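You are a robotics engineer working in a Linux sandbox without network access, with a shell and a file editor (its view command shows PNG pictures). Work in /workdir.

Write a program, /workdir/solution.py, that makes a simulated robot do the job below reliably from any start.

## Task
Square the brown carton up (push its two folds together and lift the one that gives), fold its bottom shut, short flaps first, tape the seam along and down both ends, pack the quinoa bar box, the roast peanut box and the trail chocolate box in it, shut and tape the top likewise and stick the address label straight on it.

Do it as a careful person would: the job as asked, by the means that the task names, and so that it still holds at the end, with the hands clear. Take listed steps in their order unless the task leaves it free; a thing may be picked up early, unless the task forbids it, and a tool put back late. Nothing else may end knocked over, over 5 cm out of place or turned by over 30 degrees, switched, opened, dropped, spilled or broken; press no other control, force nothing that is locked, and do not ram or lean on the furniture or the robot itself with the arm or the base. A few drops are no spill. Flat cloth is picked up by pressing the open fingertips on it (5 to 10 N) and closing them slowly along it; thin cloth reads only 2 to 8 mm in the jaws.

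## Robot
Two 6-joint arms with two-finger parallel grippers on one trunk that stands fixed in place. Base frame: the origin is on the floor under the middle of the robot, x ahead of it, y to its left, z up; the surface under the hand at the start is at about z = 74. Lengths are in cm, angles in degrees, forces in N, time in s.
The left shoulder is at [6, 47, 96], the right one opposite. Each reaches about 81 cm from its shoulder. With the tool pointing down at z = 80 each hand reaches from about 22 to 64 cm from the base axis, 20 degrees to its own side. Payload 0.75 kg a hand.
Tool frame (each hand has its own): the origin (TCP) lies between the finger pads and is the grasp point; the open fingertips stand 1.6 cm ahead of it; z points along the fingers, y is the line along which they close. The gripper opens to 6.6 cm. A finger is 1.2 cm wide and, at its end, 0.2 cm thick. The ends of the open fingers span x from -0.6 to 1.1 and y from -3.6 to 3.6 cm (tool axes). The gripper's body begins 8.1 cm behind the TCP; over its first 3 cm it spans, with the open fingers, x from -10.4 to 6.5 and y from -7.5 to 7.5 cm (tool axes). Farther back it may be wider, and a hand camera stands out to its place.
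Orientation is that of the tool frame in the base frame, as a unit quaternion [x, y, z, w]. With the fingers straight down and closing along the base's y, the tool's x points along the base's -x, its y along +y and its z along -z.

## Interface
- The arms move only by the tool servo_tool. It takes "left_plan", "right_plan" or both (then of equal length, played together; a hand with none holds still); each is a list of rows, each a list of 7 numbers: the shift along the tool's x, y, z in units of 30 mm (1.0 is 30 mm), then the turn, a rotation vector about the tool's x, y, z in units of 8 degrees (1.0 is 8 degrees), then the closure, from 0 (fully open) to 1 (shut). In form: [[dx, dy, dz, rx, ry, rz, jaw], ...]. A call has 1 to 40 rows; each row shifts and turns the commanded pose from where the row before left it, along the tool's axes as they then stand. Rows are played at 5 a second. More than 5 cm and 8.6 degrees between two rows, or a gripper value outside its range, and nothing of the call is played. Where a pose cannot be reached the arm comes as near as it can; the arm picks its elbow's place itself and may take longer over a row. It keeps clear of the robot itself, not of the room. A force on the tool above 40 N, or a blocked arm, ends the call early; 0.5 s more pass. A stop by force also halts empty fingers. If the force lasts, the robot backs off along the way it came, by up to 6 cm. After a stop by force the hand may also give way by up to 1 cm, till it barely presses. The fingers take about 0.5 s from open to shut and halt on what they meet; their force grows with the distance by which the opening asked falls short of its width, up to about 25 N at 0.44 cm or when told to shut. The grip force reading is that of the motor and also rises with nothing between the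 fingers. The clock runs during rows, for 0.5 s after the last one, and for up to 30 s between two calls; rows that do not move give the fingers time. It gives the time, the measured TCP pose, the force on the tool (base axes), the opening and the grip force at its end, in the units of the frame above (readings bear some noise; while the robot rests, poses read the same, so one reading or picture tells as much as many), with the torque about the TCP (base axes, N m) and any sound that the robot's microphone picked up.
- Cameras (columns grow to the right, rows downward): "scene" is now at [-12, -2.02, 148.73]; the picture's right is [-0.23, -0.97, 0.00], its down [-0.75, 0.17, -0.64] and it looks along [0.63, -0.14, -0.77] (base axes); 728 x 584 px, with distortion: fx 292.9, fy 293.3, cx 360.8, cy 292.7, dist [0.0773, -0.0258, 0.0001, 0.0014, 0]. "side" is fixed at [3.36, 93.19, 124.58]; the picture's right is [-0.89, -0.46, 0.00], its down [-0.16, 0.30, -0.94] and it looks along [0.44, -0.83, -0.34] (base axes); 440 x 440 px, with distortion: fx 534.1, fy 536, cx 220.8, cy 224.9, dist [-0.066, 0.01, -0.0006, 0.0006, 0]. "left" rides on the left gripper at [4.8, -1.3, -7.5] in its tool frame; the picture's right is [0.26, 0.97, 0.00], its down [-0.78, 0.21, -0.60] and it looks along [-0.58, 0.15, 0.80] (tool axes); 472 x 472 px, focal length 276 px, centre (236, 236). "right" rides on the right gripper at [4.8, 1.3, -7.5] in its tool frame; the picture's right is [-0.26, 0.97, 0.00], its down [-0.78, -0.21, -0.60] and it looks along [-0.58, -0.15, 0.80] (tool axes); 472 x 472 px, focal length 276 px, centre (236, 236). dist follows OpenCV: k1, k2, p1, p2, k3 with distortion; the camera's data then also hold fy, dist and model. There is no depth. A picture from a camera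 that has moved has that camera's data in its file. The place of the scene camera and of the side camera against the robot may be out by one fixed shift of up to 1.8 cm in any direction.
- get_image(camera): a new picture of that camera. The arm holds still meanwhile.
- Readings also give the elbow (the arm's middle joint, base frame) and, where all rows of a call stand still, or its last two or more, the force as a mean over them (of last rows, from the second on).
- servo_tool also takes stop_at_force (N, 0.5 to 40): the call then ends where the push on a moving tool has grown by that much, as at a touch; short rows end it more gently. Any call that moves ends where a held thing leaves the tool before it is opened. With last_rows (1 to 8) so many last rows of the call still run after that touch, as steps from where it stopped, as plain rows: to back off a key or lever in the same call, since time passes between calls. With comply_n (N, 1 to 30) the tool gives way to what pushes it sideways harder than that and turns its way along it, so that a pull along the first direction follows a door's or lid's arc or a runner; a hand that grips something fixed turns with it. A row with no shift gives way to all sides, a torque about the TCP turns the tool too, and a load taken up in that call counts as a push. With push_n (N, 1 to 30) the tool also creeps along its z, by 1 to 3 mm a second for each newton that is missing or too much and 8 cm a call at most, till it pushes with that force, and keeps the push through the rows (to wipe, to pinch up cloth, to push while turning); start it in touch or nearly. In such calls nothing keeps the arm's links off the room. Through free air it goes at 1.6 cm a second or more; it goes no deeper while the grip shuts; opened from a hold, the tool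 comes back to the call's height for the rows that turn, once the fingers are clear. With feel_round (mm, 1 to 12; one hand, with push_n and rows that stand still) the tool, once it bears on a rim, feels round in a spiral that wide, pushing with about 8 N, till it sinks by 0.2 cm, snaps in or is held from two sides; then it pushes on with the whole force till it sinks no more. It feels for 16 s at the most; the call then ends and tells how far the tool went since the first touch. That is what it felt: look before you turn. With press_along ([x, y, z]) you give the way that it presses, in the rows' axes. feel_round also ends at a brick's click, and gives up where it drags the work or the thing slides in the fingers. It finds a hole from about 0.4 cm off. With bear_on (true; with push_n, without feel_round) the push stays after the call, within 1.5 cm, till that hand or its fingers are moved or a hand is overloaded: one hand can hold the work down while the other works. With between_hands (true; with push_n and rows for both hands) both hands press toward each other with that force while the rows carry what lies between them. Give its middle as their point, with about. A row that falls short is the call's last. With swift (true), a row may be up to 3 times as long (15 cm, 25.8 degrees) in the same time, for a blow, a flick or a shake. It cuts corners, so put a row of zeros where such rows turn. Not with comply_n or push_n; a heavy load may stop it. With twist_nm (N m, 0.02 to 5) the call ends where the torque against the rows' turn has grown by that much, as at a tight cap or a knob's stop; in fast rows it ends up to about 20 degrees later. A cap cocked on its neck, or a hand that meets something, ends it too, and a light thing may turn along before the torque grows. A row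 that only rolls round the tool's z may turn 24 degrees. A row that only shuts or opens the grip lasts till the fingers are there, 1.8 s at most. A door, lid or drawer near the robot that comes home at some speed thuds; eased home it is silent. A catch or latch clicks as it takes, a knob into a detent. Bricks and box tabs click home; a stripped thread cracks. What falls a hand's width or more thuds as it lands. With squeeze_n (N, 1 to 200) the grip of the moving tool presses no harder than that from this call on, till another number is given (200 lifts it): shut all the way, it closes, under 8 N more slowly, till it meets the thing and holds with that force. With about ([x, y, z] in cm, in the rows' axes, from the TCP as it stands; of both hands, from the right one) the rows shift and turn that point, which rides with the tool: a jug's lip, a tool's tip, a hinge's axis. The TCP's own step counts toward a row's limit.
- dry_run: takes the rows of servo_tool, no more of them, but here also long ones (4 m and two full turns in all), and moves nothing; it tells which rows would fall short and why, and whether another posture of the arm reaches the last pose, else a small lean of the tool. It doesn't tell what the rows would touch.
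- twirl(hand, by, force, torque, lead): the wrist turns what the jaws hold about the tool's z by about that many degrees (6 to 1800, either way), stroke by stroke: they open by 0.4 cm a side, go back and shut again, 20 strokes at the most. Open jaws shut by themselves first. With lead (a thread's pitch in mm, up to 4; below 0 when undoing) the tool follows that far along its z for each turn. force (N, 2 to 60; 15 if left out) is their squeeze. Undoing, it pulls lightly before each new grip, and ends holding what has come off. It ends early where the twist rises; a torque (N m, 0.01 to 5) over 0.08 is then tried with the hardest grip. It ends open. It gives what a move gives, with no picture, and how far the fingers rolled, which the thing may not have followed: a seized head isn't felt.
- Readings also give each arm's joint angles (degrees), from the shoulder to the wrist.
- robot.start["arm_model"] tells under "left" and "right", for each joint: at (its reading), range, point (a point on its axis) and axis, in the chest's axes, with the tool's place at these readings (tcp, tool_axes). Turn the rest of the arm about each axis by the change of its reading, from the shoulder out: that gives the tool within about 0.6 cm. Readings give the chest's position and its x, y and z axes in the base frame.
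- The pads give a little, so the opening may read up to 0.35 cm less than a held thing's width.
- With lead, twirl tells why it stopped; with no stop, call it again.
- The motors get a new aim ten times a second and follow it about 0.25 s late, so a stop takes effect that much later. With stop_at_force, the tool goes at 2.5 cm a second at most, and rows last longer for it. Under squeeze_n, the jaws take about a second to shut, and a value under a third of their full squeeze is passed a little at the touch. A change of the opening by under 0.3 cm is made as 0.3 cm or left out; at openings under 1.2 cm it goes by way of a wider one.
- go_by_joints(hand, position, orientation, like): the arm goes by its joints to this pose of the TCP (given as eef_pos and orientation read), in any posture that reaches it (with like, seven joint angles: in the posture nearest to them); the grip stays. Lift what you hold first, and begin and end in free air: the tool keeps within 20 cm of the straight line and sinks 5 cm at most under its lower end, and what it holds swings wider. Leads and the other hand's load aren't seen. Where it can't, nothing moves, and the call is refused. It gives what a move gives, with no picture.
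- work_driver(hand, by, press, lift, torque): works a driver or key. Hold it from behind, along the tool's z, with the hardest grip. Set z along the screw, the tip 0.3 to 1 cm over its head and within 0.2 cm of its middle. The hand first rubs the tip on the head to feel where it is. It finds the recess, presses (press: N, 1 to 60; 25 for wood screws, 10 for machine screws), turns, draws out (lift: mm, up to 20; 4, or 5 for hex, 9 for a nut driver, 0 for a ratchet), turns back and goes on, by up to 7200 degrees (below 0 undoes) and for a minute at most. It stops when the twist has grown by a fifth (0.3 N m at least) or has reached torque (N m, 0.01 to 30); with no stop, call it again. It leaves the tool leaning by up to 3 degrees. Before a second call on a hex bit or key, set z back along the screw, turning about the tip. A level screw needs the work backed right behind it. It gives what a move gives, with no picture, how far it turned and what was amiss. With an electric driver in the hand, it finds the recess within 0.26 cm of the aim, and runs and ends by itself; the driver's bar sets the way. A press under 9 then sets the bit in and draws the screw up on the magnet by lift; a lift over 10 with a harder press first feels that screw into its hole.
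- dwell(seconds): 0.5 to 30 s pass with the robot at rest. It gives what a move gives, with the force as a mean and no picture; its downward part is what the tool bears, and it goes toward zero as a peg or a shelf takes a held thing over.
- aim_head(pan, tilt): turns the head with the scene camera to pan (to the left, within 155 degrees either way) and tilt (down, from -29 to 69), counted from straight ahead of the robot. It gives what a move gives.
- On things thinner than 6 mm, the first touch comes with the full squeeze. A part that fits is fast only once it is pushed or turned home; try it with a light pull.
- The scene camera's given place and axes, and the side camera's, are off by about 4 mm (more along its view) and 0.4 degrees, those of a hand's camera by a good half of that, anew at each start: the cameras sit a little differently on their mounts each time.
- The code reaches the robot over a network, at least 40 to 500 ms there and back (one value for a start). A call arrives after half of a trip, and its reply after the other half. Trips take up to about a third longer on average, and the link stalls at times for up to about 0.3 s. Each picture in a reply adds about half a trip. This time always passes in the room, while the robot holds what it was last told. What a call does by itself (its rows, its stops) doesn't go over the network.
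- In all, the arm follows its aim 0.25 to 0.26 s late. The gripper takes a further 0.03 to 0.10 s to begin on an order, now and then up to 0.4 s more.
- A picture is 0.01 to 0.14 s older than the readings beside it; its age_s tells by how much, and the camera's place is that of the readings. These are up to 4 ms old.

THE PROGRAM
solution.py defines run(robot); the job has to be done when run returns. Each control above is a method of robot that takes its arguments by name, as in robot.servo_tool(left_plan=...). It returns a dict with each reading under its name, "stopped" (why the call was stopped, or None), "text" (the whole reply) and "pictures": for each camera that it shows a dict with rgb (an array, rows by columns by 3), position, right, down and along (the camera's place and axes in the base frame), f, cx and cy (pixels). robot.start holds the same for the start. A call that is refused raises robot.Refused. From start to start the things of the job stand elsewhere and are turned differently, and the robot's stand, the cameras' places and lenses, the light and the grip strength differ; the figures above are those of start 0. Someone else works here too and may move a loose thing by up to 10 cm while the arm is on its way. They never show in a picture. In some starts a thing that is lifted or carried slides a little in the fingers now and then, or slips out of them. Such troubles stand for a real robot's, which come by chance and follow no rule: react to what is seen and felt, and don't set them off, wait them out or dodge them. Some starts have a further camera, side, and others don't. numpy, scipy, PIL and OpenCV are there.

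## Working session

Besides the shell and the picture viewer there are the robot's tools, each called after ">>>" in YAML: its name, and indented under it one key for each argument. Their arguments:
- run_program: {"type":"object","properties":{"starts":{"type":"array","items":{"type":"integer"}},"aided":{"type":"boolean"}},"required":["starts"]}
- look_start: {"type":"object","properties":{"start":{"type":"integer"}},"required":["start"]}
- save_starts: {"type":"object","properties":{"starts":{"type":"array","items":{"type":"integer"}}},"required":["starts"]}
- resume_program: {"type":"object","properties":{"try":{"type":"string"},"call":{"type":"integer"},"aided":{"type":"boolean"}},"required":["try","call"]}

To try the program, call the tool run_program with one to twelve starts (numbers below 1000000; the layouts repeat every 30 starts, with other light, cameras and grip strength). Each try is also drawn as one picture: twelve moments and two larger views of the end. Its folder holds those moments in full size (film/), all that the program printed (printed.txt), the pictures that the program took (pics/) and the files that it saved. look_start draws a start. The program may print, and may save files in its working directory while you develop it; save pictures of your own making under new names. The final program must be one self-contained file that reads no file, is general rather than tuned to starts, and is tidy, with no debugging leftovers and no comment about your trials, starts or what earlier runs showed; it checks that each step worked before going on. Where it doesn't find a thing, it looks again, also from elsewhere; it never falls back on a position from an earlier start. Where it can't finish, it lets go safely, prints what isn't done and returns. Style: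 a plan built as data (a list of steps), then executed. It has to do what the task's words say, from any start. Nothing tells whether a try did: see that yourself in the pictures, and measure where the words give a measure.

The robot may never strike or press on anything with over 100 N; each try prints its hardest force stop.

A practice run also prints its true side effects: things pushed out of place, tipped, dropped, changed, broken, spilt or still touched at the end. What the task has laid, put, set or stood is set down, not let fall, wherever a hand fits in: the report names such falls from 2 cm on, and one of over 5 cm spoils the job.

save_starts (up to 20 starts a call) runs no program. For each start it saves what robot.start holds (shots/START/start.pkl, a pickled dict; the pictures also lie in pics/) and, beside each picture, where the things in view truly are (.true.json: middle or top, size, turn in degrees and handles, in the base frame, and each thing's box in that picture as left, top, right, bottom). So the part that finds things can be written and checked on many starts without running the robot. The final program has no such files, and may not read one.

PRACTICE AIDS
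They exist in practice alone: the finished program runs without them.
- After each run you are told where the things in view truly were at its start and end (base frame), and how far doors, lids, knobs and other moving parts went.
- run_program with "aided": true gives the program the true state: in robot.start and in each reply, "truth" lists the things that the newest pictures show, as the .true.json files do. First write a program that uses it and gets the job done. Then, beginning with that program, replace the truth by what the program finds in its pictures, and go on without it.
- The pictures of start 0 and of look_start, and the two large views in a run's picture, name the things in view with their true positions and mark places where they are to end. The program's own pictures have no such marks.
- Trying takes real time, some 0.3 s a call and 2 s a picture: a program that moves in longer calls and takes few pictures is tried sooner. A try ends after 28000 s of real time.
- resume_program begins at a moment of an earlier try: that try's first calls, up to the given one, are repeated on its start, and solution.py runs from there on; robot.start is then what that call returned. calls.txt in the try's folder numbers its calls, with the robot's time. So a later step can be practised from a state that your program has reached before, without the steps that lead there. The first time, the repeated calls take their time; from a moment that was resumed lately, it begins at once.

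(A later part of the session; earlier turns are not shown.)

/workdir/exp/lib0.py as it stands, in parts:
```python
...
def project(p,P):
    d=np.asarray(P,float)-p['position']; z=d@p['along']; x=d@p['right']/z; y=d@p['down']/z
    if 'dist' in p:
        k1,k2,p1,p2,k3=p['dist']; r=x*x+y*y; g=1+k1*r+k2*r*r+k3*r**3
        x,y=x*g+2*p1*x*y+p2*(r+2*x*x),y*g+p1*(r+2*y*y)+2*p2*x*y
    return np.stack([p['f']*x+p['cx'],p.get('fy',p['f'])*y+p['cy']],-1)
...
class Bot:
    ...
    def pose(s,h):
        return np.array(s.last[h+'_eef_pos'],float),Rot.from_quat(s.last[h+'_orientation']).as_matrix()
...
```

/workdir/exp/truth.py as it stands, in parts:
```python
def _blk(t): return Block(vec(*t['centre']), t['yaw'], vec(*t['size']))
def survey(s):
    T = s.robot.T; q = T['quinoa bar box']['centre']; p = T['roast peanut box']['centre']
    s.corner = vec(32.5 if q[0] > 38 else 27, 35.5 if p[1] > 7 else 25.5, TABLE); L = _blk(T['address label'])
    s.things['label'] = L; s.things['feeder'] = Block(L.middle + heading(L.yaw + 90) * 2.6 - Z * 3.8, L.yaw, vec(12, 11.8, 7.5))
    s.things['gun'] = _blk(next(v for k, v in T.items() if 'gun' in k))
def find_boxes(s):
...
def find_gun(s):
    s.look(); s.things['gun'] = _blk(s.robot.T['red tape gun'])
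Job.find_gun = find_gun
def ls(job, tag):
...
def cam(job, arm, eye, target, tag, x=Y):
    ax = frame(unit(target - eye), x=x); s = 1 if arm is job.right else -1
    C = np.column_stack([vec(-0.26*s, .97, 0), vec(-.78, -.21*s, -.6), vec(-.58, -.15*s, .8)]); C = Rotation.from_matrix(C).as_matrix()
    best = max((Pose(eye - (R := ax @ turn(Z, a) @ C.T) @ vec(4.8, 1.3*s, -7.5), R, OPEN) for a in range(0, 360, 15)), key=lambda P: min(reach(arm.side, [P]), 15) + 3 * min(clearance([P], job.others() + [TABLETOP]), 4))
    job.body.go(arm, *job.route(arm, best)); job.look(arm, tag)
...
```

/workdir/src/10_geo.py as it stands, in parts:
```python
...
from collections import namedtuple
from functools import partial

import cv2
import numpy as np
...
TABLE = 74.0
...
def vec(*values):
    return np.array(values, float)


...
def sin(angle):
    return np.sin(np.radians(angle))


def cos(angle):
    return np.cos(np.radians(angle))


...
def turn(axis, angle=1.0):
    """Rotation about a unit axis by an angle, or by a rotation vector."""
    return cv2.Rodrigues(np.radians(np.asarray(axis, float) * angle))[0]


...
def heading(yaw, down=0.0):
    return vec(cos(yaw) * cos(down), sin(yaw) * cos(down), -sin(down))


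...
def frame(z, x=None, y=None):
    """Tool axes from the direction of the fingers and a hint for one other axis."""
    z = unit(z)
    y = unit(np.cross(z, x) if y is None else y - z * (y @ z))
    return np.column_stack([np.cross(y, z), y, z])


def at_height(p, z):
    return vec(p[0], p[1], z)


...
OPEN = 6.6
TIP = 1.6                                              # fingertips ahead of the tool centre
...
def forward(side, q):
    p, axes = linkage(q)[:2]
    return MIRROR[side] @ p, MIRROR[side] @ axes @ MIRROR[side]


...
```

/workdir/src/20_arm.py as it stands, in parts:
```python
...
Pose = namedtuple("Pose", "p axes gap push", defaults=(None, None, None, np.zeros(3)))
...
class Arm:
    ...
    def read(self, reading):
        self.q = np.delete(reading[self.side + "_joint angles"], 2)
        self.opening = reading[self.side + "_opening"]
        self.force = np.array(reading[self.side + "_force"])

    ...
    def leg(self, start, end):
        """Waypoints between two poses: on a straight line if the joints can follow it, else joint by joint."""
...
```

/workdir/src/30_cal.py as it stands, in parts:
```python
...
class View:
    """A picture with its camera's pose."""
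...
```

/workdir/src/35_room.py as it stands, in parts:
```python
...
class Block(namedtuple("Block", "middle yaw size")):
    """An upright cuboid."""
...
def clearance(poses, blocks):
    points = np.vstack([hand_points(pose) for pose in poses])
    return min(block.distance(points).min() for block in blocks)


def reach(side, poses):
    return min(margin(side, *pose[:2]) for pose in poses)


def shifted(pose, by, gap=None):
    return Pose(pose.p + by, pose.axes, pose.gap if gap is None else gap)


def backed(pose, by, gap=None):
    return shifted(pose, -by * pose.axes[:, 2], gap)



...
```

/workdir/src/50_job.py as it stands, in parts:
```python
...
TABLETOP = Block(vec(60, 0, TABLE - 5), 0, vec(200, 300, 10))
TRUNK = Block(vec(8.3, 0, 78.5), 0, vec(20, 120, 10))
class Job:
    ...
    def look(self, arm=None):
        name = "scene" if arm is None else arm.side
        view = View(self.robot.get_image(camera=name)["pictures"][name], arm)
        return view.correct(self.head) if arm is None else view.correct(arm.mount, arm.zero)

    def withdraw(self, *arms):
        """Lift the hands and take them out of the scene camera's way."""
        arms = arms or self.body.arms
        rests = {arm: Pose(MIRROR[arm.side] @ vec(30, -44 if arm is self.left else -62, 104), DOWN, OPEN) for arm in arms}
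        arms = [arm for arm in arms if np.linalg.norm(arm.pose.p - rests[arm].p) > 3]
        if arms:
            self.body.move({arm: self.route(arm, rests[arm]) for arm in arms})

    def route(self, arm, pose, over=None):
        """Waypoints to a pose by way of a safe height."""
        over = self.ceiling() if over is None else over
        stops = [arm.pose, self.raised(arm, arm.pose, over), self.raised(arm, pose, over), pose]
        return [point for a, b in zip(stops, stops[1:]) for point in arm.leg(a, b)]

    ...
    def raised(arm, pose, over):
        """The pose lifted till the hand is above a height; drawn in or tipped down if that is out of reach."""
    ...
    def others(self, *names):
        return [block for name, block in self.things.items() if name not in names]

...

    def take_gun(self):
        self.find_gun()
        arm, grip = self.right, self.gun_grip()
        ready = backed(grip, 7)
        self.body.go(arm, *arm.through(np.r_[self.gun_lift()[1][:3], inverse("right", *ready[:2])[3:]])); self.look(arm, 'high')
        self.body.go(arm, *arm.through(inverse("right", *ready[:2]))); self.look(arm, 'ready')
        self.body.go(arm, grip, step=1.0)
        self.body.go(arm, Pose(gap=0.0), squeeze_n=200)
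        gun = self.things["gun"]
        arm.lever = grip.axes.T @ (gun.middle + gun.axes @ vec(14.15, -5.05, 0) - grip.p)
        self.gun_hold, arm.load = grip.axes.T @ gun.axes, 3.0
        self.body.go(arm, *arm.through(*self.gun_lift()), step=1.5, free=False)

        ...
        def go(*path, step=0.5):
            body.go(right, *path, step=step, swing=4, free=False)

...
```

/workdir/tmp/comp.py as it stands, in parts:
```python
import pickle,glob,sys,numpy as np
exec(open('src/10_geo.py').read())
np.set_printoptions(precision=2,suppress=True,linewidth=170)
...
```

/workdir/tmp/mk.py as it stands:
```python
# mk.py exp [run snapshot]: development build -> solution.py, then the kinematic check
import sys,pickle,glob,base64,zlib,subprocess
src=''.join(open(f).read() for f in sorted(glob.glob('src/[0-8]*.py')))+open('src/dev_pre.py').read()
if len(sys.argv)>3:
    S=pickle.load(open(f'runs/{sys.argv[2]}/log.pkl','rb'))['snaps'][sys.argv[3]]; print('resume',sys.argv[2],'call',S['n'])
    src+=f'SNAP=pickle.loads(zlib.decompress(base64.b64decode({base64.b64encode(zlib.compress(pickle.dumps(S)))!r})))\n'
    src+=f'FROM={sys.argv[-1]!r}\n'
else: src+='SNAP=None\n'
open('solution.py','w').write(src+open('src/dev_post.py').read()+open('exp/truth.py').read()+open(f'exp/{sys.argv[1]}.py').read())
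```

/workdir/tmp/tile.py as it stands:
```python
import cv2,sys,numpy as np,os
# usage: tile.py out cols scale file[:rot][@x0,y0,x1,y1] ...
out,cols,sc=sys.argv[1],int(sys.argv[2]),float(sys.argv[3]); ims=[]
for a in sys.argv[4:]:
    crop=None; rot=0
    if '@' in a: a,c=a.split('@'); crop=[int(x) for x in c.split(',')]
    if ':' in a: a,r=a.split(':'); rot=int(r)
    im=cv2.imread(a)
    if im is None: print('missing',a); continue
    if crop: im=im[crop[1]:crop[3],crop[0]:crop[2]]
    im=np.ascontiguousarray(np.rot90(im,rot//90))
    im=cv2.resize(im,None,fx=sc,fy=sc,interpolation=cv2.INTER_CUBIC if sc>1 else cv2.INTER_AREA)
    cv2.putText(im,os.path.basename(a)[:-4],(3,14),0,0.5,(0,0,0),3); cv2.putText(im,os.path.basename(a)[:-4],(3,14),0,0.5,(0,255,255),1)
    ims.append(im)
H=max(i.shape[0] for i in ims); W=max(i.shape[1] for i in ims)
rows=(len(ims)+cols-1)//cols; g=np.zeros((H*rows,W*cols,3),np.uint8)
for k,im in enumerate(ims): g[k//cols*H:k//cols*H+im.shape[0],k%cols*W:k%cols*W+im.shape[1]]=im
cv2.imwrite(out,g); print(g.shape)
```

View /workdir/runs/064_start0/film.png

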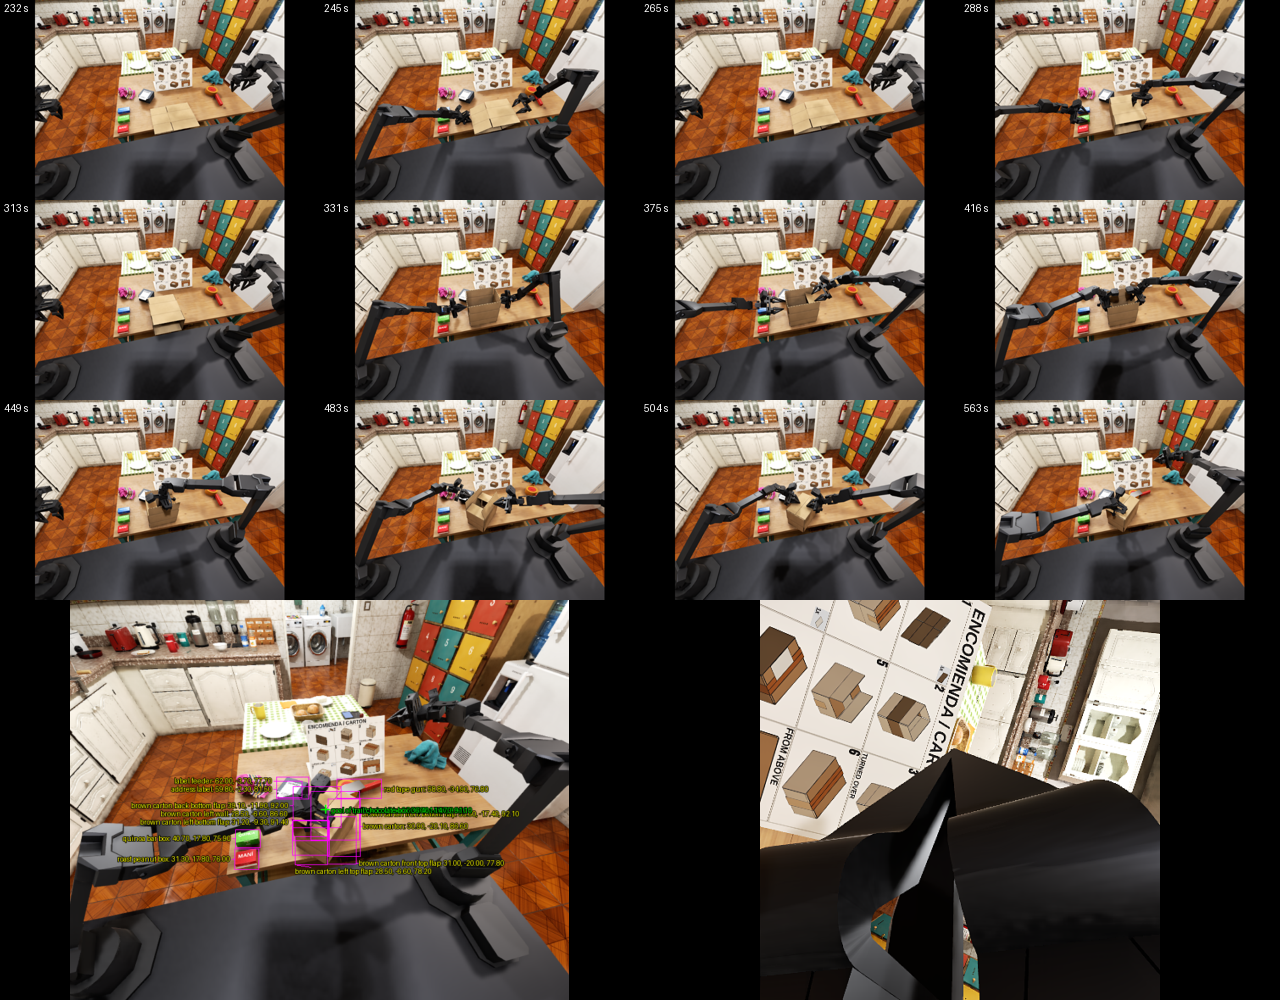

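```bash
cd /workdir && cat > tmp/lib.py <<'E'
import pickle,glob,sys,os,numpy as np,cv2
np.set_printoptions(precision=1,suppress=True,linewidth=200)
exec(''.join(open(f).read() for f in sorted(glob.glob('/workdir/src/[0-8]*.py'))))
def load(run): return pickle.load(open(f'/workdir/runs/{run}/log.pkl','rb'))
def view(run,v):
    w=View.__new__(View); w.rgb=cv2.imread(f'/workdir/runs/{run}/'+v['name'])[:,:,::-1].copy(); w.arm=None
    w.matrix,w.dist,w.origin,w.axes=v['matrix'],v['dist'],v['origin'],v['axes']; w.meta=v; return w
def named(run,name): return view(run,next(v for v in load(run)['views'] if v['name'].startswith(name)))
E
python3 - <<'E'
exec(open('/workdir/tmp/lib.py').read())
D=load('064_start0'); L={e['n']:e for e in D['log']}; A=D['snaps']['end']['arms'][1]
q0=np.delete(L[245]['r']['right_joint angles'],2)+A['zero']; q1=np.delete(L[246]['r']['right_joint angles'],2)+A['zero']; print(q0,q1)
G=D['snaps']['end']['job']['gun_hold']
for t in np.linspace(0,1.5,13):
    p,R=forward('right',q0+(q1-q0)*t); print(round(t,2),p,'roller',p+R@A['lever'],'roll',p+R@G@vec(8,2.7,1))
v=named('064_start0','109'); im=cv2.resize(v.rgb[140:290,320:490,::-1],None,fx=5,fy=5,interpolation=cv2.INTER_CUBIC)
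for x in (69,72,75):
  for y in range(-60,-10,10):
    for z in (74,84,94,104):
        if x==69 or z==104: cv2.circle(im,tuple(((v.project([x,y,z])+.5-[320,140])*5).astype(int)),3,(255,0,0) if x==69 else (0,0,255),-1)
cv2.imwrite('/workdir/tmp/a.png',im)
E
python3 tmp/tile.py tmp/t.png 2 1 tmp/a.png shots/0/pics/000_side.png
```

```text
[-41.6  -0.5 114.1  94.5  14.9  64.5] [-12.9   6.7  93.1  68.2  49.1 -13.4]
0.0 [ 47.6 -77.1 106.7] roller [ 61.9 -83.1 117.2] roll [ 54.9 -75.7 110.7]
0.12 [ 50.7 -73.6 107.9] roller [ 66.2 -74.4 118.3] roll [ 57.7 -70.  111.1]
0.25 [ 53.3 -69.8 108.9] roller [ 68.8 -65.4 118.6] roll [ 59.4 -64.3 111.1]
0.38 [ 55.4 -65.7 109.9] roller [ 69.6 -56.5 118. ] roll [ 60.3 -58.8 110.7]
0.5 [ 57.1 -61.5 110.6] roller [ 68.9 -48.2 116.6] roll [ 60.4 -53.7 110. ]
0.62 [ 58.2 -57.3 111.2] roller [ 66.8 -40.9 114.5] roll [ 60.  -49.2 109.2]
0.75 [ 58.9 -53.  111.7] roller [ 63.9 -34.9 112. ] roll [ 59.1 -45.3 108.1]
0.88 [ 59.  -48.8 112. ] roller [ 60.4 -30.3 109.1] roll [ 58.1 -41.9 107.1]
1.0 [ 58.8 -44.7 112.2] roller [ 56.7 -27.1 106.1] roll [ 57.  -39.1 106.1]
1.12 [ 58.1 -40.8 112.3] roller [ 53.3 -25.2 103.1] roll [ 55.9 -36.8 105.2]
1.25 [ 57.1 -37.2 112.3] roller [ 50.4 -24.4 100.4] roll [ 55.  -34.7 104.5]
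1.38 [ 55.8 -33.8 112.2] roller [ 48.2 -24.4  97.9] roll [ 54.3 -32.9 103.9]
1.5 [ 54.3 -30.8 112.1] roller [ 46.8 -24.9  95.9] roll [ 53.7 -31.1 103.6]
(750, 1700, 3)
```

View /workdir/tmp/t.png

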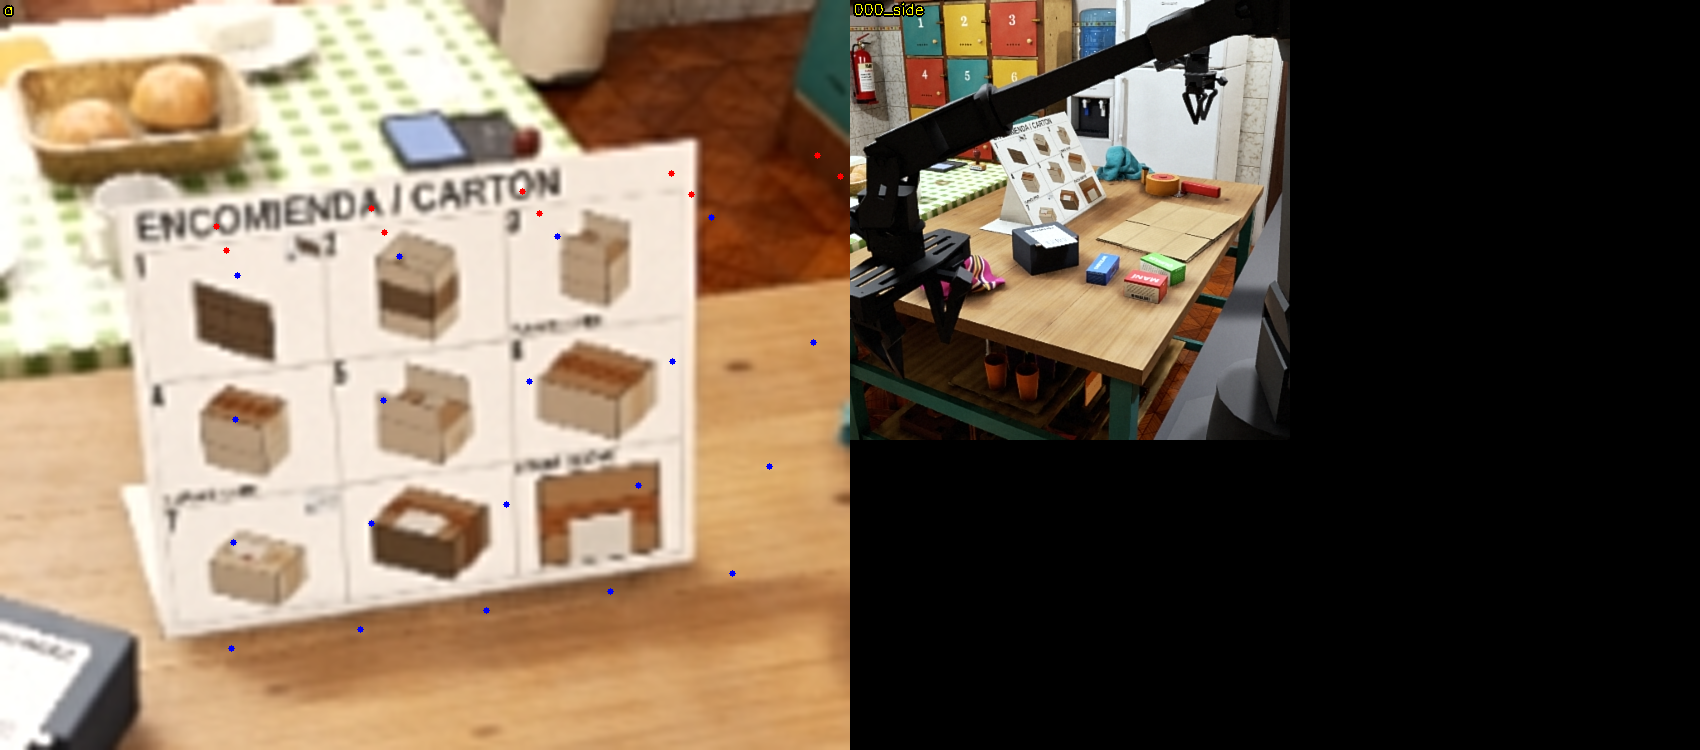

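```bash
cd /workdir && python3 - <<'E'
s=open('src/50_job.py').read()
a=s.index('    def take_gun(self):')
s=s[:a]+'''    def fetch_gun(self):
        """Bring a stray gun home: let it hang from the end of its handle, then lay it down on its proper side."""
        body, arm, gun, home = self.body, self.right, self.things["gun"], self.home
        blocks = self.others("gun") + [TABLETOP, TRUNK, Block(gun.middle + gun.axes[:, 0] * 4, gun.yaw, vec(11, 12, 6))]
        options = []
        for along, lean, tilt, flip in product((-12.5, -10), range(-50, 51, 10), (0, 15, -15), (1, -1)):
            axes = turn(gun.axes[:, 0], tilt) @ frame(heading(gun.yaw, 90 - lean), y=flip * gun.axes[:, 1])
            grip = Pose(at_height(gun.middle + gun.axes @ vec(along, -1.75 * self.gun_side, 0), 76.8), axes, OPEN)
            poses = [grip, backed(grip, 5), shifted(grip, 8 * Z)]
            room = min(reach("right", poses), 6) + 4 * min(clearance(poses, blocks), 1)
            options.append((room - abs(tilt) / 8 - abs(lean) / 30 - along / 2 - flip * self.gun_side / 2, grip, along, flip))
        _, grip, along, flip = max(options, key=lambda option: option[0]); print(_, along, flip, grip)
        length, end = 15.35 - along, at_height(home.middle + home.axes @ vec(along, -1.75, 0), TABLE)

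        def lay(ahead, up, lean=35):
            return Pose(end + home.axes[:, 0] * ahead + Z * up, frame(heading(home.yaw, 90 - lean), y=flip * self.gun_side * home.axes[:, 1]), 0.0)

        body.go(arm, *self.route(arm, backed(grip, 5)))
        body.go(arm, grip, step=1.0)
        body.go(arm, Pose(gap=0.0), squeeze_n=15); gg(self, 'shut')
        high = self.raised(arm, shifted(grip, 8 * Z, 0.0), TABLE + length + 1)
        body.go(arm, shifted(grip, 8 * Z, 0.0), *arm.leg(shifted(grip, 8 * Z), high), step=1.5, free=False); gg(self, 'hung')
        body.go(arm, *arm.leg(high, lay(0, length + 3, 0)), lay(16, length + 3), step=2, swing=5); gg(self, 'over')
        body.go(arm, *[lay(16 - length * sin(a), length * cos(a) + 2.9 * sin(a) - 0.3) for a in range(0, 37, 6)], step=0.8); gg(self, 'tilted')
        body.go(arm, lay(0, 2.8), step=1.0, free=False); gg(self, 'laid')
        body.go(arm, Pose(gap=OPEN), Pose(), backed(lay(0, 2.8), 6, OPEN), free=False)
        self.withdraw(arm); gg(self, 'home')

'''+s[a:]
open('src/50_job.py','w').write(s)
s=open('src/10_geo.py').read().replace("from functools import partial\n","from functools import partial\nfrom itertools import product\n"); open('src/10_geo.py','w').write(s)
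s=open('exp/truth.py').read()
s=s.replace("    s.look(); s.things['gun'] = _blk(s.robot.T['red tape gun'])\n","""    s.look(); g = s.robot.T['red tape gun']; b = _blk(g); d = (vec(*g['handles'][0]) - b.middle) @ b.axes
    if d[0] > 0: b = b._replace(yaw=b.yaw + 180); d = -d
    s.things['gun'], s.gun_side = b, -np.sign(d[1])
def gg(job, tag):
    job.look(None, tag); g = job.robot.T['red tape gun']; h = ' '.join(x for x in job.body.sounds if x); job.body.sounds.clear()
    print('#%d' % job.robot.n, tag, g['centre'], g['yaw'], g['tilt'], g['handles'], job.right.pose.p, job.right.lag, job.right.force.round(), job.right.opening, h)
""")
s=s.replace("    s.things['gun'] = _blk(next(","    s.home = s.things['gun'] = _blk(next(")
open('exp/truth.py','w').write(s)
E
cat > exp/h2.py <<'E'
def dev(s):
    s.home = s.things['gun']; s.right.lever, s.right.load = Z * TIP, 0.0
    s.body.go(s.left, s.left.goal._replace(push=np.zeros(3)), shifted(s.left.pose, 5 * Z), free=False)
    s.withdraw()
    if 'FAKE' in globals(): s.robot.T['red tape gun'].update(centre=[58.8, -34.9, 76.8], yaw=106, handles=[[59.8, -44.4, 76.8]])
    s.find_gun(); print(s.things['gun'], s.gun_side); gg(s, 'lost')
    cam(s, s.right, s.things['gun'].middle + vec(-8, -8, 26), s.things['gun'].middle + s.things['gun'].axes[:, 0] * 8, 'lost')
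    s.fetch_gun(); s.find_gun()
    cam(s, s.right, s.things['gun'].middle + vec(0, 0, 22), s.things['gun'].middle + s.things['gun'].axes[:, 0] * 8, 'home'); s.withdraw()
E
python3 tmp/mk.py h2 064_start0 end && python3 tmp/fake.py | tail -3
```

```text
resume 064_start0 call 246
 kinematics ok
    {('', 'right', 'board'): 0.7}
```

```bash
cd /workdir && ls && wc -l src/*.py exp/*.py && cat src/10_geo.py src/20_arm.py
```

```text
exp
pics
runs
shots
solution.py
src
src_058
start0
tmp
   129 src/10_geo.py
   152 src/20_arm.py
    96 src/30_cal.py
    67 src/35_room.py
    35 src/37_poses.py
   592 src/50_job.py
    38 src/dev_post.py
    21 src/dev_pre.py
     3 exp/all.py
    22 exp/c1.py
    34 exp/e1.py
    16 exp/e10.py
    15 exp/e11.py
    24 exp/e2.py
    26 exp/e3.py
    24 exp/e4.py
    33 exp/e5.py
    34 exp/e6.py
    13 exp/e7.py
     9 exp/e8.py
    24 exp/e9.py
     3 exp/f1.py
     6 exp/f2.py
    24 exp/f3.py
    19 exp/f4.py
    21 exp/f5.py
    29 exp/f6.py
     2 exp/f7.py
    16 exp/f8.py
     2 exp/f9.py
    28 exp/g1.py
    27 exp/g2.py
    18 exp/g3.py
     5 exp/g4.py
     2 exp/g5.py
     4 exp/g6.py
    14 exp/g7.py
     6 exp/g8.py
     4 exp/gs.py
    26 exp/h1.py
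     9 exp/h2.py
   143 exp/lib0.py
    99 exp/truth.py
  1914 total
"""Make up, pack, tape and label a carton with two arms.

Lengths are in cm and angles in degrees, in the base frame.  The job is the list of steps in plan().
"""
from collections import namedtuple
from functools import partial
from itertools import product

import cv2
import numpy as np
from scipy.optimize import least_squares, minimize
from scipy.spatial.transform import Rotation

X, Y, Z = np.eye(3)
TABLE = 74.0


class Trouble(Exception):
    """A step did not work."""


# ---------------------------------------------------------------- geometry

def vec(*values):
    return np.array(values, float)


def unit(v):
    return v / np.linalg.norm(v, axis=-1, keepdims=True)


def sin(angle):
    return np.sin(np.radians(angle))


def cos(angle):
    return np.cos(np.radians(angle))


def wrap(angle, period=360):
    return (angle + period / 2) % period - period / 2


def turn(axis, angle=1.0):
    """Rotation about a unit axis by an angle, or by a rotation vector."""
    return cv2.Rodrigues(np.radians(np.asarray(axis, float) * angle))[0]


def turn_of(matrix):
    return np.degrees(Rotation.from_matrix(matrix).as_rotvec())


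def heading(yaw, down=0.0):
    return vec(cos(yaw) * cos(down), sin(yaw) * cos(down), -sin(down))


def yaw_of(v):
    return float(np.degrees(np.arctan2(v[1], v[0])))


def frame(z, x=None, y=None):
    """Tool axes from the direction of the fingers and a hint for one other axis."""
    z = unit(z)
    y = unit(np.cross(z, x) if y is None else y - z * (y @ z))
    return np.column_stack([np.cross(y, z), y, z])


def at_height(p, z):
    return vec(p[0], p[1], z)


# ---------------------------------------------------------------- arm model

SHOULDER = vec(6, -47, 96)
UPPER, UPPER_BEND, FORE, HAND = np.hypot(5.955, 30), np.degrees(np.arctan2(5.955, 30)), 30.0, 19.97
LOWEST, HIGHEST = vec(-170, -100, 24, -165, 8, -168), vec(170, 67, 172, 165, 121, 168)
FLANGE = np.array([[0, 0, 1.0], [0, 1, 0], [-1, 0, 0]])
MIRROR = {"left": np.diag([1.0, -1, 1]), "right": np.eye(3)}
FRICTION = vec(0.09, 0.73, 0.49, 0.22, 0.23, 0.2)      # degrees by which each joint trails its aim
SAG = vec(0, 0.023, 0.0143, 0.059, 0.03, 0)            # degrees per cm of the hand's lever
GIVE = vec(7.2, 2.2, 2.6, 5, 2, 30) / 1000             # degrees per N cm
STRAIN = vec(3, 1.5, 1.5, 0, 0, 0)                     # most degrees of wind-up against a lag
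OPEN = 6.6
TIP = 1.6                                              # fingertips ahead of the tool centre


def linkage(q):
    """Tool pose, joint axes and joint places of the right arm."""
    waist = turn(Z, q[0])
    elbow = SHOULDER + waist @ turn(Y, q[1] + UPPER_BEND) @ Z * UPPER
    fore = waist @ turn(Y, q[1] + q[2] - 90)
    wrist = elbow + fore @ X * FORE
    rolled = fore @ turn(X, q[3])
    bent = rolled @ turn(Y, q[4])
    axes = bent @ turn(X, q[5]) @ FLANGE
    return (wrist + axes[:, 2] * HAND, axes, np.array([Z, waist @ Y, waist @ Y, fore @ X, rolled @ Y, bent @ X]),
            np.array([SHOULDER, SHOULDER, elbow, wrist, wrist, wrist]))


def forward(side, q):
    p, axes = linkage(q)[:2]
    return MIRROR[side] @ p, MIRROR[side] @ axes @ MIRROR[side]


def inverse(side, p, axes):
    """Joint angles for a tool pose, with the elbow up and the wrist bent down."""
    p, axes = MIRROR[side] @ p, MIRROR[side] @ axes @ MIRROR[side]
    wrist = p - axes[:, 2] * HAND - SHOULDER
    span = min(np.linalg.norm(wrist), UPPER + FORE - 1e-6)
    lean = np.arctan2(np.hypot(wrist[0], wrist[1]), wrist[2])
    lean -= np.arccos((UPPER ** 2 + span ** 2 - FORE ** 2) / (2 * UPPER * span))
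    bend = np.pi - np.arccos((UPPER ** 2 + FORE ** 2 - span ** 2) / (2 * UPPER * FORE))
    q = vec(yaw_of(wrist), np.degrees(lean) - UPPER_BEND, np.degrees(bend) + UPPER_BEND)
    w = (turn(Z, q[0]) @ turn(Y, q[1] + q[2] - 90)).T @ axes @ FLANGE.T
    return np.r_[q, np.degrees([np.arctan2(w[1, 0], -w[2, 0]), np.arccos(np.clip(w[0, 0], -1, 1)),
                                np.arctan2(w[0, 1], w[0, 2])])]


def margin(side, p, axes):
    """Degrees left to the nearest joint limit; negative where the pose is out of reach."""
    q = inverse(side, p, axes)
    return float(min((q - LOWEST).min(), (HIGHEST - q).min()))


def sag(q, load=0.0):
    """How far the joints yield to the weight of the hand and of its load."""
    p, axes, spindles, places = linkage(q)
    return (np.cross(SAG[:, None] * (p - 12 * axes[:, 2] - places) + GIVE[:, None] * load * (p - places), -Z) * spindles).sum(1)


# A waypoint: tool centre, tool axes, opening (None keeps each as it is) and the force to bear with.
Pose = namedtuple("Pose", "p axes gap push", defaults=(None, None, None, np.zeros(3)))


def tip_pose(tip, axes, gap=None, push=np.zeros(3)):
    return Pose(tip - axes[:, 2] * TIP, axes, gap, push)


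class Arm:
    """One arm in true coordinates; zero errors, friction and sag are allowed for in what it is told."""

    def __init__(self, side, reading):
        self.side = side
        self.zero = np.zeros(6)         # true minus read joint angles
        self.mount = np.zeros(6)        # shift and turn of the hand camera on its mount
        self.drift = np.zeros(6)        # direction in which each joint last moved
        self.lever = Z * TIP            # where a push acts, in the tool's axes
        self.load = 0.0                 # weight in the hand
        self.read(reading)
        self.gap = OPEN if self.opening > OPEN - 0.4 else 0.0
        self.settle()

    def read(self, reading):
        self.q = np.delete(reading[self.side + "_joint angles"], 2)
        self.opening = reading[self.side + "_opening"]
        self.force = np.array(reading[self.side + "_force"])

    @property
    def pose(self):
        return Pose(*forward(self.side, self.q + self.zero), self.gap)

    @property
    def tip(self):
        return self.pose.p + self.pose.axes[:, 2] * TIP

    @property
    def lag(self):
        """How far the point where the tool bears is held back from its goal."""
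        return self.goal.p - self.pose.p + (self.goal.axes - self.pose.axes) @ self.lever

    def aim_for(self, q):
        return forward(self.side, q + FRICTION * self.drift - sag(q, self.load))

    def settle(self):
        """Take the present pose as the goal; true while nothing but a carried load acts on the tool."""
        self.goal, self.aim, self.strain = self.pose, self.aim_for(self.q), np.zeros(6)

    def joints_for(self, pose):
        """Joint angles of a pose, wound up so far that the soft joints bear its push."""
        q = inverse(self.side, pose.p, pose.axes)
        spindles, places = linkage(q)[2:]
        point, push = MIRROR[self.side] @ (pose.p + pose.axes @ self.lever), MIRROR[self.side] @ pose.push
        return q + self.strain + GIVE * (np.cross(point - places, push) * spindles).sum(1)

    def stiffen(self, normal=None):
        """Wind the joints up by what they lag, against a force that was not foreseen; not along a given normal."""
        q = inverse(self.side, *self.goal[:2])
        if normal is None:
            self.strain = np.clip(self.strain + 0.8 * (q - self.q - self.zero) * (STRAIN > 0), -STRAIN, STRAIN)
        else:
            short = inverse(self.side, self.goal.p + self.lag - normal * (self.lag @ normal), self.goal.axes) - q
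            self.strain = np.clip(self.strain + 0.7 * short, -STRAIN[0], STRAIN[0])

    def row(self, pose):
        q = self.joints_for(pose)
        self.drift = np.clip(self.drift + (q - self.joints_for(self.goal)) / 0.15, -1, 1)
        (p0, axes0), (p1, axes1) = self.aim, self.aim_for(q - self.zero)
        self.goal, self.aim, self.gap = pose, (p1, axes1), pose.gap
        return [*map(float, axes0.T @ (p1 - p0) / 3), *map(float, turn_of(axes0.T @ axes1) / 8), 1 - pose.gap / OPEN]

    def through(self, *stops):
        """Waypoints that take the joints evenly from one set of angles to the next."""
        stops = [inverse(self.side, *self.pose[:2]), *stops]
        return [Pose(*forward(self.side, q)) for a, b in zip(stops, stops[1:])
                for q in np.linspace(a, b, int(abs(b - a).max() / 6) + 2)[1:]]

    def leg(self, start, end):
        """Waypoints between two poses: on a straight line if the joints can follow it, else joint by joint."""
        q0, q1 = inverse(self.side, *start[:2]), inverse(self.side, *end[:2])
        count = int(max(abs(q1 - q0).max() / 12, np.linalg.norm(end.p - start.p) / 6)) + 2
        shares, spin = np.linspace(0, 1, count + 1), turn_of(start.axes.T @ end.axes)
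        curved = [Pose(*forward(self.side, q0 + (q1 - q0) * t), end.gap) for t in shares]
        straight = [Pose(start.p + (end.p - start.p) * t, start.axes @ turn(spin, t) if np.linalg.norm(spin) < 20 else pose.axes, end.gap)
                    for t, pose in zip(shares, curved)]
        joints = np.array([inverse(self.side, *pose[:2]) for pose in straight])
        fits = reach(self.side, straight) > min(reach(self.side, [start, end]) - 1, 0) and abs(np.diff(joints, axis=0)).max() < 30
        return (straight if fits else curved)[1:-1] + [end]


class Body:
    """Moves one or both arms through waypoints."""

    def __init__(self, robot):
        self.robot, self.sounds = robot, []
        self.left, self.right = self.arms = Arm("left", robot.start), Arm("right", robot.start)

    def move(self, paths, step=3.0, swing=6.0, free=True, **options):
        """Play {arm: waypoints} in step with each other.  Give free=False for a move that begins in contact."""
        for arm in paths:
            if free:
                arm.settle()
        tracks = {arm: [arm.goal] for arm in paths}
        for k in range(max(map(len, paths.values()))):
            legs = {}
            for arm, path in paths.items():
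                a, b = tracks[arm][-1], path[min(k, len(path) - 1)]
                b = Pose(*(old if new is None else new for old, new in zip(a, b)))
                legs[arm] = a, b, turn_of(a.axes.T @ b.axes)
            count = int(max(max(np.linalg.norm(b.p - a.p) / step, np.linalg.norm(w) / swing,
                                np.linalg.norm(b.push - a.push) / 3) for a, b, w in legs.values()) + 0.95) or 1
            for arm, (a, b, w) in legs.items():
                tracks[arm] += [Pose(a.p + (b.p - a.p) * t, a.axes @ turn(w, t), b.gap, a.push + (b.push - a.push) * t)
                                for t in np.arange(1, count + 1) / count]
        for arm, track in tracks.items():
            if min(margin(arm.side, *pose[:2]) for pose in track) < -2.5:
                raise Trouble(f"the {arm.side} arm cannot reach that far")
        for k in range(1, len(next(iter(tracks.values()))), 40):
            plans = {arm.side + "_plan": [arm.row(pose) for pose in track[k:k + 40]] for arm, track in tracks.items()}
            reply = self.note(self.robot.servo_tool(**plans, **options))
            if reply["stopped"]:
                for arm in paths:
                    arm.settle()
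                raise Trouble("the move was stopped: " + reply["stopped"])

    def insist(self, paths, normal=None, **options):
        """Play waypoints one by one, each time making up for the lag so far."""
        for stage in zip(*paths.values()):
            self.move({arm: [pose] for arm, pose in zip(paths, stage)}, free=False, **options)
            for arm in paths:
                arm.stiffen(normal)

    def relax(self):
        for arm in self.arms:
            arm.strain = np.zeros(6)

    def go(self, arm, *path, **options):
        self.move({arm: path}, **options)

    def fly(self, goals):
        """Take {arm: pose} through free air."""
        self.move({arm: arm.leg(arm.pose, pose) for arm, pose in goals.items()})

    def wait(self, seconds):
        self.note(self.robot.dwell(seconds=seconds))

    def note(self, reply):
        for arm in self.arms:
            arm.read(reply)
        self.sounds.append(str(reply.get("heard") or ""))
        return reply
```

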